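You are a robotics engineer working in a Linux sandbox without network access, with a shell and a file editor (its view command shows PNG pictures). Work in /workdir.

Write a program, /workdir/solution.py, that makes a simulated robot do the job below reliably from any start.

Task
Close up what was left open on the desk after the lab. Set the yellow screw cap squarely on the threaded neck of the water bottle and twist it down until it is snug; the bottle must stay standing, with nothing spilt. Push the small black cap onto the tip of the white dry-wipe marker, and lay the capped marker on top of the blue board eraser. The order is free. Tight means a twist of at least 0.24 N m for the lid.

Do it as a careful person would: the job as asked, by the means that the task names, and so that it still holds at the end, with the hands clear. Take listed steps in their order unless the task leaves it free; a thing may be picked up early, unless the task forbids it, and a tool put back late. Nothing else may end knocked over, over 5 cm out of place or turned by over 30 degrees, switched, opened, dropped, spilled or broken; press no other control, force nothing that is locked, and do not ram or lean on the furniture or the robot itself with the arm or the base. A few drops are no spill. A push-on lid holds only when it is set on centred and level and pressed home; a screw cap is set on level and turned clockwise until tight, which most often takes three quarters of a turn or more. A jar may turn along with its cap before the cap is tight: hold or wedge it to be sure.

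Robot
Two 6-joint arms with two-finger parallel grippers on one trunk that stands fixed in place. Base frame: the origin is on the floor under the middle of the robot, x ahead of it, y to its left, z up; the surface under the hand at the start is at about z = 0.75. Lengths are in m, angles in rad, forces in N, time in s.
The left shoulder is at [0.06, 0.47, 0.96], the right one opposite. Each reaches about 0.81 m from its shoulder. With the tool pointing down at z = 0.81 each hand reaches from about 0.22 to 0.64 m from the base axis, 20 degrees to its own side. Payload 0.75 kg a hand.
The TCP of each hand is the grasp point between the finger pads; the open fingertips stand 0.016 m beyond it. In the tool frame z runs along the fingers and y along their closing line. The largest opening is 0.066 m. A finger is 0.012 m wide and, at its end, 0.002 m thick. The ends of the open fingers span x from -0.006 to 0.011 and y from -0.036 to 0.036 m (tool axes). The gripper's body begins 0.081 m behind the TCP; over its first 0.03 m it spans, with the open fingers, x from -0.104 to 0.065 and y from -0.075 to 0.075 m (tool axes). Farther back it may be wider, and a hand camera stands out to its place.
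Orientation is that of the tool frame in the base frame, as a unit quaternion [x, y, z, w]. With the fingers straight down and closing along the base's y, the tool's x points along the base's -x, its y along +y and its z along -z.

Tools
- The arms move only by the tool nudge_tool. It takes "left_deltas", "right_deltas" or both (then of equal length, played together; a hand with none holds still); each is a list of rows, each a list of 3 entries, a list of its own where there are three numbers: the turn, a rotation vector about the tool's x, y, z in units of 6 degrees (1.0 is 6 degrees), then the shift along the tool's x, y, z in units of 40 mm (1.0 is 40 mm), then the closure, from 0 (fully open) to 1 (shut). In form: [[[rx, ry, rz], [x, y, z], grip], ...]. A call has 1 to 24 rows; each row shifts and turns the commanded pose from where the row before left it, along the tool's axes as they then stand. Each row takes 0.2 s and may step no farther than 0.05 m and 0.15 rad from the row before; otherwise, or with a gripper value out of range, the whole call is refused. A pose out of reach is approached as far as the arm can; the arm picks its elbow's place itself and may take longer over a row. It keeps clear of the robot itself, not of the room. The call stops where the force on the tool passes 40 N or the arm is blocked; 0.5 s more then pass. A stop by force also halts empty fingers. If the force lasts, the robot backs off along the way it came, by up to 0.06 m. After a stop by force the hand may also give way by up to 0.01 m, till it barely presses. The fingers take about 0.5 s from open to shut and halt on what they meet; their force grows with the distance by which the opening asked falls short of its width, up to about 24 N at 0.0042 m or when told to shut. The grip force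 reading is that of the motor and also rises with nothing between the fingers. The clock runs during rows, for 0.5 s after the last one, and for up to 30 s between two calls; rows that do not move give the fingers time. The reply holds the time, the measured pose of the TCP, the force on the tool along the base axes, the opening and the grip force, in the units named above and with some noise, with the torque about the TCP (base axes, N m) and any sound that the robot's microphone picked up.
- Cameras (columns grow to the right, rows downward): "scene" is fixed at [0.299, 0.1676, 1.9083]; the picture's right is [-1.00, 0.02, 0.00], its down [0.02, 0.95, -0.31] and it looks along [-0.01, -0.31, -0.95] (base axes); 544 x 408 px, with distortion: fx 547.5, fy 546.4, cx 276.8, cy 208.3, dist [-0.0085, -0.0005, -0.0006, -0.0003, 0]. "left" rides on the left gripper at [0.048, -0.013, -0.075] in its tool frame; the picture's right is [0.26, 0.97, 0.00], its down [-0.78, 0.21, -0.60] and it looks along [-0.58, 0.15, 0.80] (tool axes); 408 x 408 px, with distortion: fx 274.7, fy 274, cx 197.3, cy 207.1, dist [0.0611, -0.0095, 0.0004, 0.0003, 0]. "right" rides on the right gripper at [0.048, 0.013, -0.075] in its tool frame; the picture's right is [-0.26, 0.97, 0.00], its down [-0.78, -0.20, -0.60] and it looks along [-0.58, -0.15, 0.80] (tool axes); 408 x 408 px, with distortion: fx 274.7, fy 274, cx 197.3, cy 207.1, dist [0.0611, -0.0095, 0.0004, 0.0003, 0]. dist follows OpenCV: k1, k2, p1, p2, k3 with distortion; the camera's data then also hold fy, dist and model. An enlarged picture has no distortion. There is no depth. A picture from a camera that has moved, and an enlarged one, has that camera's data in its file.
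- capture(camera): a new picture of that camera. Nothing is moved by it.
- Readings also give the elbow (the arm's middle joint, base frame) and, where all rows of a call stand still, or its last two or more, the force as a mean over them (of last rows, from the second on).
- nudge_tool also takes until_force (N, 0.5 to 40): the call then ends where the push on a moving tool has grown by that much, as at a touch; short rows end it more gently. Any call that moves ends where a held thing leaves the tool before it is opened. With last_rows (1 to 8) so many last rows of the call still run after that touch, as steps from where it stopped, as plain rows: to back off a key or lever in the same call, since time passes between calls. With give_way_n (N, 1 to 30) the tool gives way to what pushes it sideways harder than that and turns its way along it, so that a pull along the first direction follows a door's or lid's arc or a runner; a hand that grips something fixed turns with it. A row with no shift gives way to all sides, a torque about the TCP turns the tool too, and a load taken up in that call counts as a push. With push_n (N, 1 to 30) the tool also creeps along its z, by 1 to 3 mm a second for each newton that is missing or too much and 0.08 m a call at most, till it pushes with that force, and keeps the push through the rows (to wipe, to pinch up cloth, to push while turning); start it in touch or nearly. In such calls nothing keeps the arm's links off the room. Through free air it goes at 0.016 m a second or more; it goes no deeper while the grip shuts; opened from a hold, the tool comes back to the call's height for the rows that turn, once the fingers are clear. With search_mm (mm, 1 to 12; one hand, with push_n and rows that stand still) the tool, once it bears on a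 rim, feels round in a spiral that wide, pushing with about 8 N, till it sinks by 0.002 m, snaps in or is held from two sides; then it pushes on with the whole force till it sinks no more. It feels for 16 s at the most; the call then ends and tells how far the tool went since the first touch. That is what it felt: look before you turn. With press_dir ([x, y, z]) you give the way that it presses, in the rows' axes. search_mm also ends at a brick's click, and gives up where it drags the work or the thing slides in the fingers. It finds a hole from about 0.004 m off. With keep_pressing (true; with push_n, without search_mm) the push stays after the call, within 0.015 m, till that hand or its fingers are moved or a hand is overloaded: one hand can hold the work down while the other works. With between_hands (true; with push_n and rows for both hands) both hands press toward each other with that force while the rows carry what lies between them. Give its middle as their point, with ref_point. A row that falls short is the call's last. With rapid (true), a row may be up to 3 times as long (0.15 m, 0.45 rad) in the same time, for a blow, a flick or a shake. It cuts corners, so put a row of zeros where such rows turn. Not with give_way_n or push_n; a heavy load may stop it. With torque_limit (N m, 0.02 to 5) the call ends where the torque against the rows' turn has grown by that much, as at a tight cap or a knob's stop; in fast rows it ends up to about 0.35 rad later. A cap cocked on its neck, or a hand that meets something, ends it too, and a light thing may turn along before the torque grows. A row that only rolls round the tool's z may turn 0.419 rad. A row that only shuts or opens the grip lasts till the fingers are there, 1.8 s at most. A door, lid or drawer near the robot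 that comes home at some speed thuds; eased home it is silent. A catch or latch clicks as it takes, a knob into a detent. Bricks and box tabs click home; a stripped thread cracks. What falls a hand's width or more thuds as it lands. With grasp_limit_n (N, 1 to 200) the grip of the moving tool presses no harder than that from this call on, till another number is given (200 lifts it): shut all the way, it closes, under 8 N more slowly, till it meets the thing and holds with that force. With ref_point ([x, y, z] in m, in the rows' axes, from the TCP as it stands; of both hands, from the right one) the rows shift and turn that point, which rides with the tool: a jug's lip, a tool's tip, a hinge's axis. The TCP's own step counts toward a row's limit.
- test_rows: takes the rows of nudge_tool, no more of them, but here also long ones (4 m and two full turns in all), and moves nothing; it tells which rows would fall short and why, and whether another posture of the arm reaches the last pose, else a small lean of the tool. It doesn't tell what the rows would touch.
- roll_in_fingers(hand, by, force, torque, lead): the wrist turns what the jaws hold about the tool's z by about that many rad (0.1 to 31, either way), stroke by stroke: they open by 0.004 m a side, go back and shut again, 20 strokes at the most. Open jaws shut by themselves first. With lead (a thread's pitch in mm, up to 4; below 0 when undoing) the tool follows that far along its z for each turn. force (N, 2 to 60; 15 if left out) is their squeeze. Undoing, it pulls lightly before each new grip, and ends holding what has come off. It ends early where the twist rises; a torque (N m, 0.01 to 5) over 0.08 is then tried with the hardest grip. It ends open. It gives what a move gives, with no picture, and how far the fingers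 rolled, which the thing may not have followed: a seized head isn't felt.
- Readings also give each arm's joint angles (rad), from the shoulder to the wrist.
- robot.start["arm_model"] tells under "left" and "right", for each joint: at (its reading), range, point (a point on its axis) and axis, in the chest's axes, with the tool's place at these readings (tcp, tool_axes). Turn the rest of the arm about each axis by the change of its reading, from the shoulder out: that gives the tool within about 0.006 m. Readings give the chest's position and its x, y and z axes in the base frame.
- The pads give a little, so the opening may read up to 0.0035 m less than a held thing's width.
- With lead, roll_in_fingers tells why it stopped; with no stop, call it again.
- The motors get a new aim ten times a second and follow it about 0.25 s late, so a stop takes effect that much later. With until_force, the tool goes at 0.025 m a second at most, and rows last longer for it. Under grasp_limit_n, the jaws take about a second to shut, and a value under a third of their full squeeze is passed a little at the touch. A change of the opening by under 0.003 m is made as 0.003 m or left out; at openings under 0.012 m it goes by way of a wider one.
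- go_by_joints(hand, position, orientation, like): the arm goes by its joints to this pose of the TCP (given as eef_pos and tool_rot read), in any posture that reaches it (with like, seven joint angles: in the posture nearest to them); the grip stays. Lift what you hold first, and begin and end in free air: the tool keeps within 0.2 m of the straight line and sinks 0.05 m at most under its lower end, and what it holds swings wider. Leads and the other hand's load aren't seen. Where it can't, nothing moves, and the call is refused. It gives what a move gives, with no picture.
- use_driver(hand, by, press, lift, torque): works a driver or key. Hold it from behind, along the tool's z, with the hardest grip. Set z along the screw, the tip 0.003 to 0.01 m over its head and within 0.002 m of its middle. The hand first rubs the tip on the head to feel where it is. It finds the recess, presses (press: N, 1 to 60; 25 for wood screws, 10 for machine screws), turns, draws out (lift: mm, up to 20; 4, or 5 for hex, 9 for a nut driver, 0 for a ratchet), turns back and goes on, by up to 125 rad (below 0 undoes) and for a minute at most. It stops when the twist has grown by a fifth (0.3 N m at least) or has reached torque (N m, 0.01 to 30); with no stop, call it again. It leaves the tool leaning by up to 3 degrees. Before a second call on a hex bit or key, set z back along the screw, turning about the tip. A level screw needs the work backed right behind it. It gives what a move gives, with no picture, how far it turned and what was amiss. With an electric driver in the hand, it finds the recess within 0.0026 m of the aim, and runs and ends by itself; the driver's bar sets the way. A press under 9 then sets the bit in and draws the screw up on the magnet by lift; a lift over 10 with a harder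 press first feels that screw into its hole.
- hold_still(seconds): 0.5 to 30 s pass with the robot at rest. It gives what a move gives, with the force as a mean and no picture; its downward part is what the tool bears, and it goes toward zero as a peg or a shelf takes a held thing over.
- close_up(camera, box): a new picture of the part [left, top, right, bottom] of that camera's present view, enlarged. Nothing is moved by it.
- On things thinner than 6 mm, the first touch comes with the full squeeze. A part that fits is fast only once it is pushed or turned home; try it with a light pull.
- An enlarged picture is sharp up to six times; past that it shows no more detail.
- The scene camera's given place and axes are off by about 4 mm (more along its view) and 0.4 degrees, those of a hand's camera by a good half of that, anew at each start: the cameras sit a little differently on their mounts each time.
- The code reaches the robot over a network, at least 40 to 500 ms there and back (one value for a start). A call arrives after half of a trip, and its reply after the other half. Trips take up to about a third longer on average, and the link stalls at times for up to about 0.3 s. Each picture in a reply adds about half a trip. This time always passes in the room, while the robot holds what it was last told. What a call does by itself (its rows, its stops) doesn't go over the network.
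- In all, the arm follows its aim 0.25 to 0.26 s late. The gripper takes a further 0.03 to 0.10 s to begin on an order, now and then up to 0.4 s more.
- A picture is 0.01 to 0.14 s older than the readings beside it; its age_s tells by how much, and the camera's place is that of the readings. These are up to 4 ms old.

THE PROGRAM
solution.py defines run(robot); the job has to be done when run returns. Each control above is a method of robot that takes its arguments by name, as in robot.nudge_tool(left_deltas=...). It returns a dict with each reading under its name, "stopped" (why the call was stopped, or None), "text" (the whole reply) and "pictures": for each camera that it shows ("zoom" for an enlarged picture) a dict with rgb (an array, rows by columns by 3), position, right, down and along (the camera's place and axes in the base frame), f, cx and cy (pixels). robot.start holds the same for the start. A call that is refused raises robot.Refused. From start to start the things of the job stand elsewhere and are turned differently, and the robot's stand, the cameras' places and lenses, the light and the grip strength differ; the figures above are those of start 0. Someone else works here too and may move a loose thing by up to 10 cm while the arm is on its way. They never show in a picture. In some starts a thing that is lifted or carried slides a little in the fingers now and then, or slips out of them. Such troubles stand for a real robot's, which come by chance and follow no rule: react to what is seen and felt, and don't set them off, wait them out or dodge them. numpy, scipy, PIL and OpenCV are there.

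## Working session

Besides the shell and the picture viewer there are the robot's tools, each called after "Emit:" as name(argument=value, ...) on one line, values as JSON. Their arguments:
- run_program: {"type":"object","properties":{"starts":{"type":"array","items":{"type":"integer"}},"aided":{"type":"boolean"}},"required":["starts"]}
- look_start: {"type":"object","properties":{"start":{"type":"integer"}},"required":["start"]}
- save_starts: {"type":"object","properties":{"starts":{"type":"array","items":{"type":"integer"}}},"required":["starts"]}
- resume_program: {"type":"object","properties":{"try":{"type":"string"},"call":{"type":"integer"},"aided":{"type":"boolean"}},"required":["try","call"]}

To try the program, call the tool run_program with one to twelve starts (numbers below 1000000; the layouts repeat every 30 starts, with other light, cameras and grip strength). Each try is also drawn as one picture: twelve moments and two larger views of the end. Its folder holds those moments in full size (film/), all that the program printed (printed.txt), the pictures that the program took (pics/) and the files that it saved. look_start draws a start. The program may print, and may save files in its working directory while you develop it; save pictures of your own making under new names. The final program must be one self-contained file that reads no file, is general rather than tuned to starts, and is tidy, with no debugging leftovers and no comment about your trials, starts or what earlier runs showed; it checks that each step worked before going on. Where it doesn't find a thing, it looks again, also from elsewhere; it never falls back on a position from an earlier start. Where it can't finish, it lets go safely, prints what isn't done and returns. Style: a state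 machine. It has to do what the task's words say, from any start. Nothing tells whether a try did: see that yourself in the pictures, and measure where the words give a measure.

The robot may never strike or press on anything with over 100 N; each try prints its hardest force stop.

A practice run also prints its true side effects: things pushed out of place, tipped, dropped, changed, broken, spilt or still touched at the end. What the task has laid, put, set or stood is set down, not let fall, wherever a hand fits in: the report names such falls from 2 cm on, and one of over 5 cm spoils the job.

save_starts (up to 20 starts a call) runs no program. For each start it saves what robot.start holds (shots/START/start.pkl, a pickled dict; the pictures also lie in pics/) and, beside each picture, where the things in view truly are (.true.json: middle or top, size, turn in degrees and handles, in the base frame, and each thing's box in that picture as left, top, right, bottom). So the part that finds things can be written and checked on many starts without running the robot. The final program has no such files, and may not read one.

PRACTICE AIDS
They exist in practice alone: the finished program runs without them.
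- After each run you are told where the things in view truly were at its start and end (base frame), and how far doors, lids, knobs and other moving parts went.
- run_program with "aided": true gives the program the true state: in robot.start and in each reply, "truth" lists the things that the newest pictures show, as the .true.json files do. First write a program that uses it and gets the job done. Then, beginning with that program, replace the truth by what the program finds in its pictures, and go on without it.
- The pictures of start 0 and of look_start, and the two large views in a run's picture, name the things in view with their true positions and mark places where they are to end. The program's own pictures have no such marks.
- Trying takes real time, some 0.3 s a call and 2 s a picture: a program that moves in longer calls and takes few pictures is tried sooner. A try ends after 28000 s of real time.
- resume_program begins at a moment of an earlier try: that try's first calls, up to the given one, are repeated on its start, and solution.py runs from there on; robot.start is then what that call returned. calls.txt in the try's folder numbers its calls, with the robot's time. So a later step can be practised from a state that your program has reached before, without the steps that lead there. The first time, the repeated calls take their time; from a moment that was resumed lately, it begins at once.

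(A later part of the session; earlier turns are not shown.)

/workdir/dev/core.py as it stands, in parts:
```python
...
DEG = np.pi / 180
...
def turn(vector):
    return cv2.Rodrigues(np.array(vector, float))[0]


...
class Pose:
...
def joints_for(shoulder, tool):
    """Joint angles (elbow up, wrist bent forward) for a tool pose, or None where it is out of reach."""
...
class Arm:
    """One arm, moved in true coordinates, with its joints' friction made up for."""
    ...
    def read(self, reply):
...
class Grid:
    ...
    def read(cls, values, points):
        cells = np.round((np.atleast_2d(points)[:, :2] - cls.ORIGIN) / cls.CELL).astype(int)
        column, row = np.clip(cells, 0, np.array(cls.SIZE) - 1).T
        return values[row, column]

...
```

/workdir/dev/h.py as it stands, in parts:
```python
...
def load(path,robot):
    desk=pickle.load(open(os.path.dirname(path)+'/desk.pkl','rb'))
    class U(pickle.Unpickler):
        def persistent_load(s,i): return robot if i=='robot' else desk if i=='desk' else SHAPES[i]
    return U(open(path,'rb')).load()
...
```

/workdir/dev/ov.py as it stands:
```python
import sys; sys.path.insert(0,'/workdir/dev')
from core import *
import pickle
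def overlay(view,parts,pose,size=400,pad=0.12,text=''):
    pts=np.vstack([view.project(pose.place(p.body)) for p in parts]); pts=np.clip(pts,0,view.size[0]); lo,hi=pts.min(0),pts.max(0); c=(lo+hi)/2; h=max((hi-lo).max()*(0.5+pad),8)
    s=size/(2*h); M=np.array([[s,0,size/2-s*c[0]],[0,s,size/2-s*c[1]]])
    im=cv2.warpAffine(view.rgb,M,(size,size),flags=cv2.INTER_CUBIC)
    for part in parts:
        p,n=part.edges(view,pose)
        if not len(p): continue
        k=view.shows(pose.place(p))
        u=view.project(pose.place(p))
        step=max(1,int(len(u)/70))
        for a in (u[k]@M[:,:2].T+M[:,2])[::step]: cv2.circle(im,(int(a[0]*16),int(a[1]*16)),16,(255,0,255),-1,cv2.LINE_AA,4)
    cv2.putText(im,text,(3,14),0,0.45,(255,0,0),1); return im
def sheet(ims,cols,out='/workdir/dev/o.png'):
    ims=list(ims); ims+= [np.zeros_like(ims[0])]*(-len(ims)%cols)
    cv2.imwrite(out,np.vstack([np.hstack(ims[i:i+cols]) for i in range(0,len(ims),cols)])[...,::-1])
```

```bash
cd /workdir/dev; cat > t_cmd.py <<'EOF'
import sys,pickle,glob
from h import *
run,lo,hi=sys.argv[1],int(sys.argv[2]),int(sys.argv[3]); side=sys.argv[4] if len(sys.argv)>4 else 'right'
L=pickle.load(open(glob.glob(f'/workdir/runs/{run}*/log.pkl')[0],'rb'))
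class R: start=L[0][2]
A=Arm(R,side,None); sent=A.sent
for i in range(1,hi+1):
    n,k,r=L[i]
    if n!='nudge_tool': continue
    for rot,sh,g in k.get(side+'_deltas') or []:
        sent=sent@Pose(np.array(sh)*0.04,turn(np.array(rot)*6*DEG))
    A.read(r)
    if r['stopped'] or 'out of reach' in r['text']: sent=A.measured
    if i>=lo:
        qc=joints_for(A.shoulder,sent)
        print(i,'z %.1f cmd z %.1f'%(A.measured.p[2]*1e3,sent.p[2]*1e3),'q',A.q.round(3).tolist(),'cmd-q',((qc-A.q)*1e3).round(0),'F',r[side+'_force'])
EOF
python t_cmd.py 032_start45 198 212; python t_cmd.py 032_start45 250 268; python t_cmd.py 032_start45 480 521; grep -n "shift_bottle call" ../runs/032_start47/out.txt; python t_cmd.py 032_start47 200 240
```

```text
201 z 961.1 cmd z 955.0 q [0.487, -0.194, 2.122, 0.024, 1.186, -0.341] cmd-q [ 1. 20.  2.  3. -3. -6.] F [1.5, 0.1, 7.6]
202 z 956.9 cmd z 950.9 q [0.485, -0.183, 2.127, 0.026, 1.178, -0.352] cmd-q [ 3. 17.  4.  1. -2.  5.] F [0.3, 1.3, 8.0]
203 z 954.6 cmd z 949.9 q [0.485, -0.182, 2.133, 0.026, 1.173, -0.344] cmd-q [ 3. 16.  0. -0.  1.  3.] F [2.7, -0.5, 6.6]
204 z 954.4 cmd z 949.9 q [0.486, -0.182, 2.134, 0.027, 1.172, -0.344] cmd-q [ 3. 17. -1. -0.  1.  3.] F [-1.6, -2.2, 6.3]
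206 z 965.7 cmd z 974.6 q [0.486, -0.206, 2.118, 0.025, 1.203, -0.344] cmd-q [  2. -15. -16.   2.   4.   3.] F [1.0, 0.4, -10.5]
209 z 965.7 cmd z 963.3 q [0.485, -0.198, 2.11, 0.026, 1.206, -0.345] cmd-q [ 4. 17. -9.  0. -0.  6.] F [-9.7, -7.4, 0.0]
212 z 965.8 cmd z 955.8 q [0.485, -0.202, 2.115, 0.026, 1.169, -0.346] cmd-q [ 4. 19. 15. -3. -4.  6.] F [6.8, 4.8, 21.7]
253 z 943.5 cmd z 955.8 q [0.482, -0.17, 2.162, 0.026, 1.124, -0.351] cmd-q [  2.   1. -46.  -4.  59.   6.] F [0.9, 1.1, 6.7]
254 z 946.2 cmd z 963.9 q [0.485, -0.169, 2.15, 0.019, 1.155, -0.344] cmd-q [ -1.   0. -63.   1.  66.   3.] F [-9.4, -4.7, -5.6]
255 z 952.9 cmd z 969.9 q [0.484, -0.169, 2.126, 0.019, 1.178, -0.346] cmd-q [ -2.   0. -61.   3.  60.   3.] F [-11.9, -6.1, -4.6]
256 z 954.4 cmd z 971.2 q [0.48, -0.167, 2.119, 0.028, 1.182, -0.353] cmd-q [  1.  -1. -58.  -3.  56.   8.] F [-10.6, -4.4, -2.6]
257 z 954.5 cmd z 971.4 q [0.479, -0.167, 2.119, 0.028, 1.18, -0.354] cmd-q [  2.  -1. -59.  -6.  58.  13.] F [-5.2, -3.1, -0.5]
258 z 954.6 cmd z 971.4 q [0.483, -0.167, 2.118, 0.024, 1.179, -0.345] cmd-q [ -1.  -1. -58.  -2.  58.   4.] F [-2.5, 0.0, 1.0]
260 z 954.9 cmd z 973.8 q [0.483, -0.187, 2.138, 0.025, 1.153, -0.345] cmd-q [ -2. -16. -51.  -0.  60.   3.] F [11.8, 7.0, 5.8]
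263 z 955.5 cmd z 965.6 q [0.516, -0.188, 2.138, 0.016, 1.127, -0.322] cmd-q [  5.   8. -45.   9.  58.  -5.] F [3.3, -1.4, 16.2]
265 z 955.7 cmd z 963.9 q [0.55, -0.187, 2.137, 0.016, 1.119, -0.314] cmd-q [  6.  25. -56.  14.  60.   0.] F [-7.2, -10.0, 10.6]
267 z 955.0 cmd z 963.7 q [0.545, -0.135, 2.084, 0.02, 1.139, -0.319] cmd-q [ -5.  20. -53.   8.  65.  -8.] F [-10.8, -5.5, 8.1]
481 z 943.3 cmd z 954.4 q [0.555, -0.075, 2.059, 0.024, 1.134, -0.274] cmd-q [ -4.   2. -42.   4.  53.   1.] F [1.8, 0.1, 7.5]
482 z 945.7 cmd z 969.4 q [0.555, -0.075, 2.05, 0.023, 1.165, -0.274] cmd-q [ -5. -20. -62.   5.  60.   0.] F [-2.2, -1.1, -8.6]
483 z 951.8 cmd z 976.2 q [0.555, -0.076, 2.03, 0.023, 1.182, -0.274] cmd-q [ -6. -25. -59.   6.  53.  -1.] F [-1.5, 0.0, -9.4]
484 z 953.4 cmd z 978.7 q [0.553, -0.08, 2.028, 0.024, 1.178, -0.277] cmd-q [ -6. -24. -61.   6.  56.   1.] F [3.5, 2.4, -7.7]
485 z 953.8 cmd z 980.0 q [0.553, -0.08, 2.028, 0.025, 1.177, -0.277] cmd-q [ -6. -25. -64.   6.  57.   2.] F [0.3, 0.3, -8.0]
486 z 955.5 cmd z 981.0 q [0.553, -0.082, 2.023, 0.025, 1.18, -0.272] cmd-q [ -6. -25. -61.   5.  56.  -2.] F [-0.2, -0.9, -9.4]
487 z 956.2 cmd z 981.0 q [0.552, -0.082, 2.021, 0.026, 1.181, -0.272] cmd-q [ -5. -25. -59.   4.  55.  -2.] F [-0.1, -0.5, -4.1]
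489 z 956.1 cmd z 976.1 q [0.553, -0.093, 2.033, 0.026, 1.162, -0.272] cmd-q [ -2. -24. -44.   6.  51.  -2.] F [14.5, 8.3, 1.4]
492 z 956.2 cmd z 976.1 q [0.596, -0.102, 2.044, 0.019, 1.144, -0.229] cmd-q [ -5. -22. -46.  12.  54.  -8.] F [12.8, 7.8, 2.7]
494 z 956.1 cmd z 966.7 q [0.622, -0.101, 2.044, 0.016, 1.143, -0.211] cmd-q [  7.  10. -49.  16.  52.   6.] F [-6.8, -11.1, 5.7]
496 z 956.1 cmd z 967.9 q [0.662, -0.095, 2.037, 0.015, 1.143, -0.171] cmd-q [  3.   8. -51.  18.  55.  -1.] F [-7.9, -10.9, 2.3]
498 z 956.2 cmd z 969.1 q [0.7, -0.09, 2.03, 0.021, 1.147, -0.14] cmd-q [  1.   8. -55.  12.  54.  -1.] F [-5.8, -8.0, 1.3]
500 z 956.1 cmd z 970.3 q [0.74, -0.081, 2.021, 0.016, 1.148, -0.098] cmd-q [ -4.   6. -57.  18.  56. -12.] F [-8.1, -12.3, 0.3]
502 z 956.2 cmd z 970.4 q [0.774, -0.075, 2.014, 0.018, 1.15, -0.073] cmd-q [ -3.  10. -62.  16.  58.  -6.] F [-7.3, -12.4, 0.0]
504 z 956.1 cmd z 970.4 q [0.808, -0.058, 1.995, 0.017, 1.156, -0.038] cmd-q [ -3.   4. -55.  17.  56. -11.] F [-7.2, -11.7, 0.3]
506 z 956.3 cmd z 970.5 q [0.841, -0.047, 1.981, 0.017, 1.162, -0.014] cmd-q [ -2.   5. -56.  17.  55.  -7.] F [-6.8, -13.1, -0.7]
508 z 956.3 cmd z 970.8 q [0.838, -0.012, 1.939, 0.018, 1.172, -0.017] cmd-q [ -6.   5. -56.  17.  52. -11.] F [-5.9, -8.1, 2.0]
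510 z 956.3 cmd z 969.4 q [0.835, 0.019, 1.902, 0.018, 1.171, -0.022] cmd-q [ -7.  10. -58.  17.  55.  -7.] F [-8.5, -12.2, 2.9]
512 z 955.5 cmd z 967.1 q [0.832, 0.053, 1.863, 0.018, 1.171, -0.026] cmd-q [ -7.  13. -58.  17.  56.  -3.] F [-8.3, -11.3, 3.9]
514 z 954.1 cmd z 964.7 q [0.829, 0.089, 1.821, 0.018, 1.173, -0.028] cmd-q [ -7.  14. -55.  17.  56.  -1.] F [-7.7, -10.2, 2.5]
516 z 951.8 cmd z 962.1 q [0.827, 0.128, 1.779, 0.018, 1.175, -0.028] cmd-q [ -7.  13. -54.  17.  58.   5.] F [-8.6, -10.8, 3.5]
518 z 949.2 cmd z 959.8 q [0.824, 0.166, 1.736, 0.019, 1.179, -0.028] cmd-q [ -6.  12. -54.  15.  58.   5.] F [-7.3, -9.9, 2.4]
520 z 945.8 cmd z 957.8 q [0.822, 0.205, 1.692, 0.021, 1.185, -0.028] cmd-q [ -7.   9. -55.  14.  60.   5.] F [-9.5, -12.4, 1.2]
106:== shift_bottle call 188 t 208.5 real 266
238:== shift_bottle call 381 t 388.8 real 557
200 z 951.8 cmd z 949.6 q [0.34, -0.255, 2.215, 0.005, 1.197, -0.127] cmd-q [-0. 11. -2.  0. -1. -4.] F [-1.8, -2.7, 5.6]
201 z 951.5 cmd z 949.6 q [0.34, -0.254, 2.214, 0.004, 1.197, -0.127] cmd-q [-1.  9. -2.  2. -1. -4.] F [-2.9, -1.9, 4.3]
203 z 959.7 cmd z 971.9 q [0.339, -0.271, 2.201, 0.005, 1.226, -0.127] cmd-q [  0. -27. -18.   1.   7.  -4.] F [1.6, -0.4, -15.9]
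206 z 958.1 cmd z 962.8 q [0.368, -0.243, 2.181, 0.007, 1.223, -0.101] cmd-q [  4.   5. -22.  -1.   7.   9.] F [-12.3, -4.8, -7.4]
208 z 958.3 cmd z 963.2 q [0.396, -0.213, 2.151, 0.009, 1.224, -0.073] cmd-q [  5.   5. -22.  -4.   6.  11.] F [-11.5, -6.2, -8.1]
210 z 958.6 cmd z 963.6 q [0.429, -0.182, 2.119, 0.007, 1.223, -0.031] cmd-q [ -0.   5. -22.  -2.   7.  -3.] F [-12.0, -7.2, -7.4]
212 z 959.2 cmd z 964.0 q [0.454, -0.147, 2.08, 0.006, 1.223, -0.005] cmd-q [  0.  -0. -17.  -1.   8.  -3.] F [-11.7, -6.7, -7.7]
214 z 961.5 cmd z 964.3 q [0.478, -0.117, 2.04, 0.005, 1.229, 0.018] cmd-q [  1.   1. -11.  -0.   4.  -2.] F [-11.7, -7.8, -9.8]
216 z 962.1 cmd z 964.4 q [0.5, -0.092, 2.011, 0.005, 1.234, 0.038] cmd-q [  2.   8. -17.  -0.   2.   1.] F [-12.5, -7.9, -9.1]
218 z 962.1 cmd z 964.4 q [0.522, -0.061, 1.976, 0.005, 1.238, 0.062] cmd-q [  0.   9. -18.   0.   3.  -2.] F [-12.3, -7.7, -9.2]
220 z 961.2 cmd z 964.4 q [0.539, -0.023, 1.935, 0.005, 1.241, 0.08] cmd-q [  3.   3. -15.   1.   6.   1.] F [-12.0, -8.5, -9.3]
222 z 961.8 cmd z 964.6 q [0.557, 0.007, 1.897, 0.005, 1.251, 0.096] cmd-q [  4.   5. -16.   2.   2.   4.] F [-12.7, -7.5, -9.1]
224 z 960.0 cmd z 964.6 q [0.575, 0.04, 1.862, 0.004, 1.253, 0.115] cmd-q [  3.   5. -22.   3.   8.   3.] F [-12.7, -8.8, -8.7]
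226 z 961.9 cmd z 965.0 q [0.595, 0.072, 1.815, 0.004, 1.267, 0.134] cmd-q [ -0.   5. -18.   5.   4.   1.] F [-12.9, -9.2, -8.4]
228 z 962.4 cmd z 965.1 q [0.609, 0.108, 1.766, 0.004, 1.281, 0.149] cmd-q [  2.   2. -13.   6.  -0.   2.] F [-11.9, -10.4, -8.8]
230 z 961.5 cmd z 965.1 q [0.623, 0.145, 1.721, 0.004, 1.29, 0.163] cmd-q [  2.  -0. -13.   6.   2.   4.] F [-13.4, -10.5, -8.0]
232 z 961.8 cmd z 965.3 q [0.636, 0.179, 1.673, 0.004, 1.304, 0.176] cmd-q [  4.  -0. -12.   6.   1.   5.] F [-13.4, -10.0, -8.8]
234 z 962.2 cmd z 965.4 q [0.647, 0.212, 1.624, 0.004, 1.319, 0.187] cmd-q [  5.   1. -12.   6.   0.   7.] F [-13.8, -11.0, -8.3]
236 z 961.1 cmd z 965.5 q [0.661, 0.252, 1.571, 0.003, 1.333, 0.201] cmd-q [  3.  -3. -11.   7.   2.   7.] F [-13.3, -11.3, -8.8]
238 z 959.5 cmd z 965.8 q [0.676, 0.292, 1.518, 0.003, 1.347, 0.217] cmd-q [  1.  -7. -11.   7.   5.   4.] F [-14.4, -12.4, -9.9]
240 z 961.3 cmd z 966.4 q [0.686, 0.326, 1.46, 0.004, 1.369, 0.227] cmd-q [ 2. -6. -9.  6.  2.  5.] F [-15.0, -12.4, -8.7]
```

```bash
cd /workdir/dev; python t_cmd.py 032_start45 209 246; python - <<'EOF'
import pickle,glob
from h import *
for run,i in (('032_start45',227),('032_start76',461)):
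    L=pickle.load(open(f'/workdir/runs/{run}/log.pkl','rb')); print(L[i][2]['text']); print([k for k in L[i][2]]); print(L[i][1] if i==227 else '')
EOF
grep -l "out of reach" ../runs/*/out.txt; grep -h "^ *! " ../runs/0[23]*/out.txt | grep -v snap | cut -c1-220 | head -30
```

```text
209 z 965.7 cmd z 963.3 q [0.485, -0.198, 2.11, 0.026, 1.206, -0.345] cmd-q [ 4. 17. -9.  0. -0.  6.] F [-9.7, -7.4, 0.0]
212 z 965.8 cmd z 955.8 q [0.485, -0.202, 2.115, 0.026, 1.169, -0.346] cmd-q [ 4. 19. 15. -3. -4.  6.] F [6.8, 4.8, 21.7]
213 z 965.6 cmd z 955.8 q [0.487, -0.202, 2.116, 0.021, 1.175, -0.342] cmd-q [ 2. 19. 15.  2. -1.  2.] F [7.4, 3.7, 18.5]
214 z 965.6 cmd z 955.9 q [0.487, -0.203, 2.117, 0.023, 1.167, -0.34] cmd-q [ 2. 20. 14.  5. -2. -0.] F [6.5, 2.3, 22.2]
215 z 965.3 cmd z 955.8 q [0.487, -0.205, 2.12, 0.023, 1.167, -0.342] cmd-q [ 2. 22. 11.  5.  6. -5.] F [9.3, 4.1, 21.3]
216 z 965.2 cmd z 955.8 q [0.487, -0.206, 2.12, 0.023, 1.169, -0.344] cmd-q [ 2. 23. 10.  5.  5. -3.] F [5.5, 2.3, 21.1]
217 z 965.3 cmd z 955.8 q [0.487, -0.206, 2.12, 0.023, 1.172, -0.342] cmd-q [ 2. 23. 10.  5.  1. -4.] F [2.7, 0.5, 18.3]
218 z 965.3 cmd z 955.8 q [0.487, -0.206, 2.12, 0.023, 1.173, -0.342] cmd-q [ 1. 23. 10.  5.  1. -4.] F [5.2, 1.1, 16.0]
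219 z 965.2 cmd z 955.8 q [0.487, -0.206, 2.121, 0.023, 1.173, -0.344] cmd-q [ 1. 23. 10.  5. -1. -3.] F [-0.4, -1.6, 15.4]
220 z 965.2 cmd z 955.8 q [0.487, -0.206, 2.121, 0.024, 1.172, -0.342] cmd-q [ 1. 23. 10.  4. -1. -4.] F [-3.5, -2.3, 11.9]
221 z 965.2 cmd z 955.8 q [0.486, -0.206, 2.121, 0.024, 1.173, -0.345] cmd-q [ 2. 23. 10.  2. -2. -1.] F [-2.2, -1.0, 12.8]
222 z 965.1 cmd z 955.8 q [0.486, -0.207, 2.121, 0.024, 1.172, -0.347] cmd-q [ 3. 24.  9.  1. -2.  7.] F [4.4, 1.0, 19.6]
223 z 965.1 cmd z 955.8 q [0.488, -0.207, 2.122, 0.021, 1.172, -0.344] cmd-q [ 1. 24.  9.  3. -2.  4.] F [3.8, 1.3, 19.7]
224 z 964.6 cmd z 946.8 q [0.489, -0.206, 2.123, 0.021, 1.169, -0.344] cmd-q [ 0. 54.  8.  3.  1.  4.] F [-12.6, -6.8, 22.9]
225 z 964.0 cmd z 947.0 q [0.489, -0.203, 2.122, 0.022, 1.171, -0.343] cmd-q [-0. 50.  9.  3. -1.  4.] F [-12.6, -7.6, 22.6]
226 z 964.0 cmd z 946.7 q [0.489, -0.202, 2.121, 0.022, 1.171, -0.343] cmd-q [-0. 51.  9.  3. -1.  4.] F [-10.9, -7.6, 22.8]
227 z 964.4 cmd z 964.4 q [0.489, -0.203, 2.12, 0.022, 1.173, -0.343] cmd-q [ 0.  0. -0.  0. -0.  2.] F [-1.0, 0.1, -0.3]
228 z 1103.7 cmd z 1120.3 q [0.488, -0.271, 1.714, 0.02, 1.653, -0.349] cmd-q [ -3.  32. -86.   2.  58.  -1.] F [-10.8, -4.2, -10.4]
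229 z 1102.7 cmd z 1119.5 q [0.531, -0.218, 1.688, 0.075, 1.916, 0.152] cmd-q [ -2.  30. -86.   8.  60.   3.] F [-9.5, -7.8, -10.1]
230 z 1102.2 cmd z 1119.2 q [0.53, -0.203, 1.675, 0.077, 1.916, 0.152] cmd-q [ -4.  31. -87.   7.  60.   4.] F [-11.3, -5.2, -9.9]
231 z 1102.4 cmd z 1119.2 q [0.53, -0.202, 1.674, 0.077, 1.916, 0.152] cmd-q [ -4.  30. -86.   7.  60.   3.] F [-7.8, -3.4, -5.8]
233 z 1069.5 cmd z 1086.8 q [0.466, 0.04, 1.511, -0.242, 1.563, -1.678] cmd-q [ -3.  26. -90.  -2.  56. -20.] F [-15.2, -6.1, -6.5]
235 z 1059.7 cmd z 1076.2 q [0.658, 0.237, 1.267, 0.009, 1.768, -0.176] cmd-q [ -0.  29. -97.   4.  69.   4.] F [-15.2, -12.4, -10.2]
237 z 1108.7 cmd z 1132.6 q [0.834, -0.075, 1.524, 0.291, 1.663, 1.514] cmd-q [ -4.  -2. -76.  11.  57.  21.] F [11.8, 11.4, 7.2]
239 z 816.8 cmd z 829.3 q [0.91, 0.13, 2.331, 0.026, 0.649, 2.433] cmd-q [ -3. -29. -22.   7.  68.  -6.] F [2.2, 2.5, 7.4]
242 z 816.0 cmd z 829.3 q [0.911, 0.132, 2.333, 0.026, 0.648, 2.433] cmd-q [ -4. -31. -24.   7.  70.  -7.] F [2.1, 0.5, 7.3]
243 z 1038.9 cmd z 1064.6 q [0.911, -0.264, 1.924, 0.024, 1.451, 2.43] cmd-q [-10.  -4. -82.   6.  62.  -6.] F [0.8, 1.0, -10.0]
244 z 1039.4 cmd z 1056.0 q [0.478, -0.267, 1.925, 0.023, 1.464, -0.351] cmd-q [ -1.  25. -79.   0.  56.  -3.] F [-11.1, -4.2, -6.2]
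245 z 1039.3 cmd z 1056.0 q [0.478, -0.262, 1.92, 0.023, 1.464, -0.351] cmd-q [  1.  28. -82.   2.  56.  -1.] F [-10.9, -6.6, -5.9]
time: 289.1
left_eef_pos: [0.2022, 0.2978, 1.1505]
left_tool_rot: [-0.002, 1.0, 0.001, 0.006]
left_force: [0.4, 0.4, -0.2]
left_mean force: [0.27, 0.3, 0.1]
left_wrist_torque: [0.03, 0.03, -0.01]
left_width: 0.066
left_finger_force: 0.1
left_joint angles: [0.89, -0.405, 0.0, 1.669, -0.01, 1.874, 0.89]
left_elbow: [0.0201, 0.5189, 1.2592]
right_eef_pos: [0.3145, -0.3299, 0.9644]
right_tool_rot: [-0.4, 0.916, 0.012, 0.025]
right_force: [-1.0, 0.1, -0.3]
right_mean force: [-0.98, -0.03, -0.68]
right_wrist_torque: [0.02, -0.2, 0.01]
right_width: 0.0456
right_finger_force: 0.0
right_joint angles: [0.489, -0.202, 0.0, 2.121, 0.021, 1.173, -0.344]
right_elbow: [0.058, -0.4709, 1.2658]
right hand out of reach, approached as far as the arm can: row 1 (row 1: the arm can't take that pose from this posture; short by 0.0 m and 0.052 rad)
right joints allow a turn about the tool's z of: [3.316, -2.618]
chest position: [0.0002, -0.0, 0.9601]
chest axes: [[1.0, 0.0, 0.0], [0.0, 1.0, 0.0], [0.0, 0.0, 1.0]]
['stopped', 'text', 'time', 'left_eef_pos', 'left_tool_rot', 'left_force', 'left_mean force', 'left_wrist_torque', 'left_width', 'left_finger_force', 'left_joint angles', 'left_elbow', 'right_eef_pos', 'right_tool_rot', 'right_force', 'right_mean force', 'right_wrist_torque', 'right_width', 'right_finger_force', 'right_joint angles', 'right_elbow', 'right hand out of reach, approached as far as the arm can', "right joints allow a turn about the tool's z of", 'chest position', 'chest axes', 'truth', 'pictures']
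{'right_deltas': [[[0, 0, 0], [0, 0, 0], 0.3094915925239877], [[0, 0, 0], [0, 0, 0], 0.3094915925239877], [[0, 0, 0], [0, 0, 0], 0.3094915925239877]], 'grasp_limit_n': 200}
time: 749.9
left_eef_pos: [0.433, -0.127, 0.9065]
left_tool_rot: [0.533, -0.521, 0.479, 0.464]
left_force: [-0.8, 1.1, 0.3]
left_wrist_torque: [-0.09, 0.0, 0.02]
left_width: 0.0512
left_finger_force: 32.2
left_joint angles: [0.826, 0.979, 0.0, 1.114, 1.974, 0.792, 0.925]
left_elbow: [0.2508, 0.2621, 1.0782]
right_eef_pos: [0.3464, -0.2101, 1.0127]
right_tool_rot: [0.997, 0.071, 0.005, 0.013]
right_force: [-3.1, -2.1, -1.8]
right_wrist_torque: [0.16, -0.24, -0.01]
right_width: 0.0
right_finger_force: 25.7
right_joint angles: [0.749, 0.106, 0.0, 1.597, -0.026, 1.445, -2.531]
right_elbow: [0.127, -0.408, 1.2519]
right joints allow a turn about the tool's z of: [5.585, -0.524]
chest position: [0.0001, 0.0001, 0.9599]
chest axes: [[1.0, 0.0, 0.0], [0.0, 1.0, 0.0], [0.0, 0.0, 1.0]]
heard: thud
stopped in row 8 (right hand): the held thing left the tool; the commanded pose is now the measured one
['stopped', 'text', 'time', 'left_eef_pos', 'left_tool_rot', 'left_force', 'left_wrist_torque', 'left_width', 'left_finger_force', 'left_joint angles', 'left_elbow', 'right_eef_pos', 'right_tool_rot', 'right_force', 'right_wrist_torque', 'right_width', 'right_finger_force', 'right_joint angles', 'right_elbow', "right joints allow a turn about the tool's z of", 'chest position', 'chest axes', 'heard', 'stopped in row 8 (right hand)', 'truth', 'pictures']

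../runs/032_start45/out.txt
      ! 242 stopped in row 5 (right hand): the held thing left the tool; the commanded pose is now the measured one ['stopped in row 5 (right hand): the held thing left the tool; the commanded pose is now the measured on
      ! 76 stopped in row 3 (right hand): the force on the tool passed its limit at 40 N (the readings are from after the stop); the commanded pose is now the measured one ['stopped in row 3 (right hand): the force on th
      ! 79 stopped in row 2 (right hand): the force on the tool passed its limit at 40 N (the readings are from after the stop); the commanded pose is now the measured one ['stopped in row 2 (right hand): the force on th
      ! 227 None ["right hand out of reach, approached as far as the arm can: row 1 (row 1: the arm can't take that pose from this posture; short by 0.0 m and 0.052 rad)"]
      ! 461 stopped in row 8 (right hand): the held thing left the tool; the commanded pose is now the measured one ['heard: thud', 'stopped in row 8 (right hand): the held thing left the tool; the commanded pose is now 
      ! 269 None ['heard: thud']
```

```bash
cd /workdir; cat src/a_geometry.py
```

```text
import copy
from collections import namedtuple
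from contextlib import contextmanager
from functools import lru_cache

import cv2
import numpy as np
from scipy.optimize import least_squares
from scipy.spatial import cKDTree
from scipy.spatial.transform import Rotation

MM = 0.001
DEG = np.pi / 180
DESK_Z = 0.75
UP = np.array([0.0, 0.0, 1.0])


class Setback(Exception):
    """A step did not work; the state machine looks again and decides anew."""


# ------------------------------------------------------------------ geometry

def unit(v):
    return np.asarray(v, float) / np.linalg.norm(v)


def flat(v):
    return np.array([v[0], v[1], 0.0])


def heading(angle):
    return np.array([np.cos(angle), np.sin(angle), 0.0])


def azimuth(v):
    return float(np.arctan2(v[1], v[0]))


def rot_x(a):
    c, s = np.cos(a), np.sin(a)
    return np.array([[1, 0, 0], [0, c, -s], [0, s, c]])


def rot_y(a):
    c, s = np.cos(a), np.sin(a)
    return np.array([[c, 0, s], [0, 1, 0], [-s, 0, c]])


def rot_z(a):
    c, s = np.cos(a), np.sin(a)
    return np.array([[c, -s, 0], [s, c, 0], [0, 0, 1]])


def turn(vector):
    return cv2.Rodrigues(np.array(vector, float))[0]


def turn_of(matrix):
    return Rotation.from_matrix(matrix).as_rotvec()


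def pointing(yaw, lean=0.0, roll=0.0):
    """Tool axes: fingers down, the camera looking toward `yaw`, then leant that way and rolled."""
    return rot_z(yaw) @ rot_y(-lean) @ np.diag([-1.0, 1.0, -1.0]) @ rot_z(roll)


def frame(z, y):
    """Axes with this z, and a y as near to the given one as can be."""
    x = unit(np.cross(y, z))
    return np.array([x, np.cross(unit(z), x), unit(z)]).T


def lever(offset):
    """Turns a small shift and turn at one point into those at another point so far off."""
    return np.block([[np.eye(3), np.cross(offset, np.eye(3))], [np.zeros((3, 3)), np.eye(3)]])


class Pose:
    def __init__(self, p=(0, 0, 0), R=np.eye(3)):
        self.p, self.R = np.array(p, float), np.array(R, float)

    def __matmul__(self, other):
        return Pose(self.p + self.R @ other.p, self.R @ other.R)

    def inverse(self):
        return Pose(-self.R.T @ self.p, self.R.T)

    def place(self, points):
        return np.asarray(points) @ self.R.T + self.p

    def local(self, points):
        return (np.asarray(points) - self.p) @ self.R

    def moved(self, shift, rotation=(0, 0, 0)):
        """Shifted, and turned about its own origin, along the outer frame's axes."""
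        return Pose(self.p + shift, turn(rotation) @ self.R)

    def gap_to(self, other):
        return np.r_[other.p - self.p, turn_of(other.R @ self.R.T)]

    def toward(self, other, share):
        gap = self.gap_to(other) * share
        return self.moved(gap[:3], gap[3:])

    @property
    def axis(self):
        return self.R[:, 2]


# ---------------------------------------------------------------- kinematics

UPPER_ARM = np.array([0.05955, 0.0, 0.3])
FOREARM, HAND = 0.3, 0.1998
JOINT_LOW = np.array([-3.05, -1.81, 0.04, -3.05, -1.83, -3.05])
JOINT_HIGH = np.array([3.05, 1.22, 3.10, 3.05, 2.19, 3.05])


def chain(shoulder, q):
    """The tool's pose, and a point on each joint's axis with that axis."""
    upper = rot_z(q[0]) @ rot_y(q[1])
    elbow = shoulder + upper @ UPPER_ARM
    fore = upper @ rot_y(q[2] - np.pi / 2)
    wrist = elbow + FOREARM * fore[:, 0]
    hand = fore @ rot_x(q[3]) @ rot_y(q[4])
    tool = Pose(wrist + HAND * hand[:, 0], hand @ rot_x(q[5]) @ rot_y(np.pi / 2))
    points = np.array([shoulder, shoulder, elbow, wrist, wrist, wrist])
    axes = np.array([UP, upper[:, 1], upper[:, 1], fore[:, 0], hand[:, 1], hand[:, 0]])
    return tool, points, axes


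def jacobian(shoulder, q):
    tool, points, axes = chain(shoulder, q)
    return np.hstack([np.cross(axes, tool.p - points), axes]).T


def joints_for(shoulder, tool):
    """Joint angles (elbow up, wrist bent forward) for a tool pose, or None where it is out of reach."""
    w = tool.p - HAND * tool.axis - shoulder
    upper, bend = np.linalg.norm(UPPER_ARM), np.arctan2(UPPER_ARM[0], UPPER_ARM[2])
    cosine = (w @ w - upper ** 2 - FOREARM ** 2) / (2 * upper * FOREARM)
    if abs(cosine) >= 1:
        return None
    elbow = np.arccos(cosine)
    lift = np.arctan2(np.hypot(w[0], w[1]), w[2]) - np.arctan2(
        FOREARM * np.sin(elbow), upper + FOREARM * cosine)
    arm = [azimuth(w), lift - bend, elbow + bend]
    m = (rot_z(arm[0]) @ rot_y(lift + elbow - np.pi / 2)).T @ tool.R @ rot_y(-np.pi / 2)
    return np.array(arm + [np.arctan2(m[1, 0], -m[2, 0]), np.arccos(np.clip(m[0, 0], -1, 1)),
                           np.arctan2(m[0, 1], m[0, 2])])
```

```bash
cd /workdir; awk '/== set_cap_on call 91/,/== survey call 291/' runs/032_start79/out.txt | grep -v "0.00 0.00" | cut -c1-200 | head -150
```

```text
== set_cap_on call 91 t 116.6 real 148
      look 96 right True [-0.11 -0.14  0.16] [ 0.06 -0.03  0.07]
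      fit 97 fit_resting [-0.48 -0.35  0.  ] [0. 0. 0.] 1.00 0.58
      look 100 right True [ 0.14 -0.05 -0.06] [-0.06 -0.03  0.02]
      fit 101 fit_resting [0.2  0.14 0.  ] [0. 0. 0.] 1.00 0.59
      settle True in 2 104 err [-0.37 -0.04 -0.39] [ 0.05  0.16 -0.1 ] F [-4.4, -4.5, 3.8] T [0.22, -0.31, 0.03] w 0.0378
      grip 105 0.0179 27.6
      fit 107 fit_in_hand [-0.16 -0.11 -1.43] [ 1.96  0.44 -0.  ] 0.55 0.78
      in hand True moved [0.66 0.21 1.44] [ 0.08 -2.01  0.  ] middle [ 378.85 -130.01  811.71] tilt 1.9 az -76
      truth marker cap [0.383, -0.128, 0.81] yaw -48.0 tilt 0 [0.793, 0.827] 
      look 110 right True [-0.11  0.25  0.2 ] [ 0.01 -0.04  0.  ]
      fit 111 fit_resting [-0.96 -0.13  0.  ] [0. 0. 0.] 1.00 0.80
      fit 113 fit_in_hand [-2.   -0.69 -0.24] [-0.58  1.49  0.  ] 0.57 0.77
      in hand True moved [ 1.64 -0.1   0.29] [0.18 1.59 0.  ] middle [ 492.05 -320.08  904.91] tilt 1.2 az 26
      truth marker cap [0.496, -0.319, 0.902] yaw -139.0 tilt 1 [0.885, 0.919] 
      look 114 right True [-0.1   0.06 -0.48] [-0.03  0.08  0.02]
      fit 115 fit_resting [0.12 0.03 0.  ] [0. 0. 0.] 0.94 0.81
      hover True in 4 119 err [ 0.73 -0.45  4.75] [ 0.18 -0.68 -0.14] F [11.1, 2.4, 3.4] T [0.0, 0.41, 0.01] w 0.0176
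      hover True in 3 123 err [0.59 0.66 4.2 ] [ 0.13 -0.49  0.28] F [10.6, 4.1, 1.2] T [-0.06, 0.46, -0.03] w 0.0176
      hover True in 0 124 err [ 0.71 -0.01  3.32] [ 0.2  -0.49  0.05] F [-7.6, -2.6, 9.9] T [-0.09, -0.32, 0.03] w 0.0176
      hover True in 2 127 err [0.12 0.07 3.69] [-0.   -0.38  0.11] F [4.6, 1.6, 0.8] T [-0.02, 0.34, 0.0] w 0.0176
      hover True in 6 134 err [0.24 0.26 4.43] [ 0.07 -0.48  0.04] F [-1.1, -1.4, -2.2] T [-0.05, 0.27, 0.03] w 0.0176
      hover True in 6 141 err [0.5  0.55 3.12] [ 0.08 -0.38 -0.01] F [16.5, 5.6, 3.3] T [-0.01, 0.1, -0.02] w 0.0176
      fit 144 fit_in_hand [-0.74 -0.16 -0.1 ] [-0.48  1.14  0.01] 0.59 0.79
      in hand True moved [0.39 0.08 0.1 ] [0.17 1.22 0.  ] middle [ 492.52 -319.89  903.8 ] tilt 1.1 az 21
      truth marker cap [0.497, -0.319, 0.901] yaw -139.0 tilt 3 [0.883, 0.918] 
      look 145 right True [ 0.1  -0.01  0.2 ] [ 0.04 -0.04 -0.08]
      fit 146 fit_resting [ 0.16 -0.03  0.  ] [0. 0. 0.] 0.95 0.86
      hover True in 3 149 err [1.18 0.38 7.28] [ 0.21 -0.93 -0.07] F [5.5, 1.0, -0.3] T [0.08, -0.21, 0.01] w 0.0176
      hover True in 4 154 err [0.5  0.12 4.22] [-0.06 -0.43  0.11] F [14.2, 5.2, 7.3] T [-0.06, 0.57, -0.07] w 0.0176
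      hover True in 2 157 err [0.79 0.29 4.59] [ 0.22 -0.69  0.16] F [10.7, 4.4, 1.1] T [0.09, -0.29, -0.05] w 0.0176
      hover True in 6 164 err [0.46 0.6  5.42] [ 0.38 -0.64  0.19] F [-7.1, -2.7, -4.1] T [0.07, -0.2, -0.03] w 0.0176
      hover True in 5 170 err [1.04 0.34 4.23] [-0.01 -0.52  0.02] F [15.4, 2.4, 4.7] T [0.05, 0.09, -0.02] w 0.0176
      hover True in 5 176 err [0.74 0.08 4.2 ] [ 0.42 -0.43 -0.17] F [12.5, 5.0, 4.4] T [-0.2, 0.4, 0.09] w 0.0176
      fit 179 fit_in_hand [-0.16 -0.06  0.06] [-0.29  0.56  0.  ] 0.59 0.78
      in hand True moved [-0.01  0.03 -0.06] [ 0.14  0.62 -0.  ] middle [ 492.78 -319.53  904.29] tilt 0.3 az 36
      truth marker cap [0.497, -0.319, 0.901] yaw -139.0 tilt 2 [0.884, 0.919] 
      look 180 right True [ 0.13 -0.05  0.18] [-0.04 -0.04  0.05]
      fit 181 fit_resting [-0.69 -0.03  0.  ] [ 0.  0. -0.] 1.00 0.76
      hover True in 2 183 err [0.67 0.39 4.55] [ 0.38 -0.73 -0.06] F [12.5, 4.1, 1.3] T [-0.23, 0.38, -0.01] w 0.0176
      hover True in 8 192 err [1.38 0.13 5.21] [ 0.21 -0.76 -0.08] F [4.7, 1.2, 0.4] T [-0.13, 0.4, 0.0] w 0.0176
      hover True in 6 199 err [0.75 0.76 4.55] [ 0.23 -0.62  0.16] F [4.1, 1.8, 1.1] T [-0.14, 0.4, -0.03] w 0.0176
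      hover True in 0 200 err [0.4  0.1  3.99] [ 0.1  -0.73  0.16] F [-12.1, -5.7, 9.1] T [0.11, -0.2, 0.01] w 0.0176
      hover True in 4 205 err [0.71 0.38 4.25] [ 0.22 -0.49  0.15] F [14.7, 3.9, 4.3] T [-0.05, 0.18, 0.0] w 0.0176
      hover False in 12 218 err [ 1.1  -0.24  6.51] [ 0.17 -0.91 -0.13] F [5.7, 1.5, 0.5] T [-0.09, 0.39, 0.01] w 0.0176
      fit 221 fit_in_hand [-0.14 -0.06  0.07] [-0.27  0.55  0.01] 0.59 0.78
      in hand True moved [-0.03  0.01 -0.07] [ 0.12  0.6  -0.  ] middle [ 491.69 -318.78  904.26] tilt 0.4 az 51
      truth marker cap [0.496, -0.318, 0.901] yaw -139.0 tilt 2 [0.884, 0.918] 
      look 222 right True [-0.19  0.03 -0.23] [ 0.06  0.03 -0.01]
      fit 223 fit_resting [-0.02  0.22  0.  ] [0. 0. 0.] 0.98 0.83
      hover True in 3 226 err [1.56 0.66 6.95] [ 0.29 -0.72 -0.  ] F [8.2, 2.5, 1.2] T [0.04, -0.21, -0.01] w 0.0176
      hover True in 6 233 err [0.9  0.05 3.93] [ 0.2  -0.52 -0.04] F [14.8, 5.1, 4.6] T [-0.2, 0.19, 0.06] w 0.0176
      hover True in 0 234 err [ 0.58 -0.14  3.63] [ 0.18 -0.48 -0.05] F [-3.1, -1.2, 11.9] T [-0.19, 0.05, 0.03] w 0.0176
      hover False in 12 247 err [ 1.65 -0.98  6.06] [ 0.12 -0.82  0.05] F [6.2, 1.8, -1.8] T [0.25, -0.35, -0.06] w 0.0176
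      hover True in 4 252 err [0.54 0.16 3.5 ] [ 0.44 -0.18  0.09] F [14.4, 5.7, 4.4] T [-0.23, 0.42, 0.0] w 0.0176
      hover True in 10 263 err [1.58 0.8  8.58] [ 0.56 -1.1   0.23] F [6.8, 3.7, 0.5] T [-0.07, 0.0, 0.02] w 0.0176
set_cap_on: the marker cap did not go onto the marker
== recover call 264 t 292.8 real 370
      look 266 right True [-0.16 -0.25  0.22] [ 0.01 -0.08  0.07]
recover: the marker cap has slipped out of the fingers
== recover call 266 t 295.6 real 375
      ! 269 None ['heard: thud']
== survey call 269 t 299.8 real 381
      look 272 right True [ 0.06  0.06 -0.1 ] [0.04 0.04 0.01]
      look 274 right True [-0.23  0.24  0.11] [-0.    0.07  0.01]
      look 276 right True [0.01 0.03 0.17] [ 0.01  0.06 -0.01]
      look 278 right True [ 0.18 -0.02 -0.01] [-0.05  0.   -0.01]
      look 280 right True [0.   0.03 0.1 ] [0.04 0.02 0.02]
      look 282 right True [ 0.01  0.31 -0.14] [-0.    0.   -0.02]
      look 284 right True [ 0.29 -0.12  0.29] [ 0.    0.04 -0.05]
      look 286 right True [ 0.59 -0.38  0.8 ] [ 0.04  0.13 -0.04]
      platform 0.1785617467936571
      found bottle [ 250.38 -226.34  856.5 ] tilt 0.0 az 0
      found eraser [ 450.65 -160.39  764.  ] tilt 0.0 az 0
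      found screw cap [ 237.66 -314.23  756.5 ] tilt 0.0 az 0
      found marker [ 308.57 -292.22  758.5 ] tilt 90.0 az 117
      found marker cap None
      look 290 right True [-0.11 -0.29  0.02] [ 0.01 -0.03 -0.01]
      fit 291 fit_resting [0.95 0.39 0.  ] [ 0.  0. -0.] 1.00 0.97
decide: the marker cap was not found
== recover call 291 t 353.9 real 476
== survey call 291 t 353.9 real 476
```

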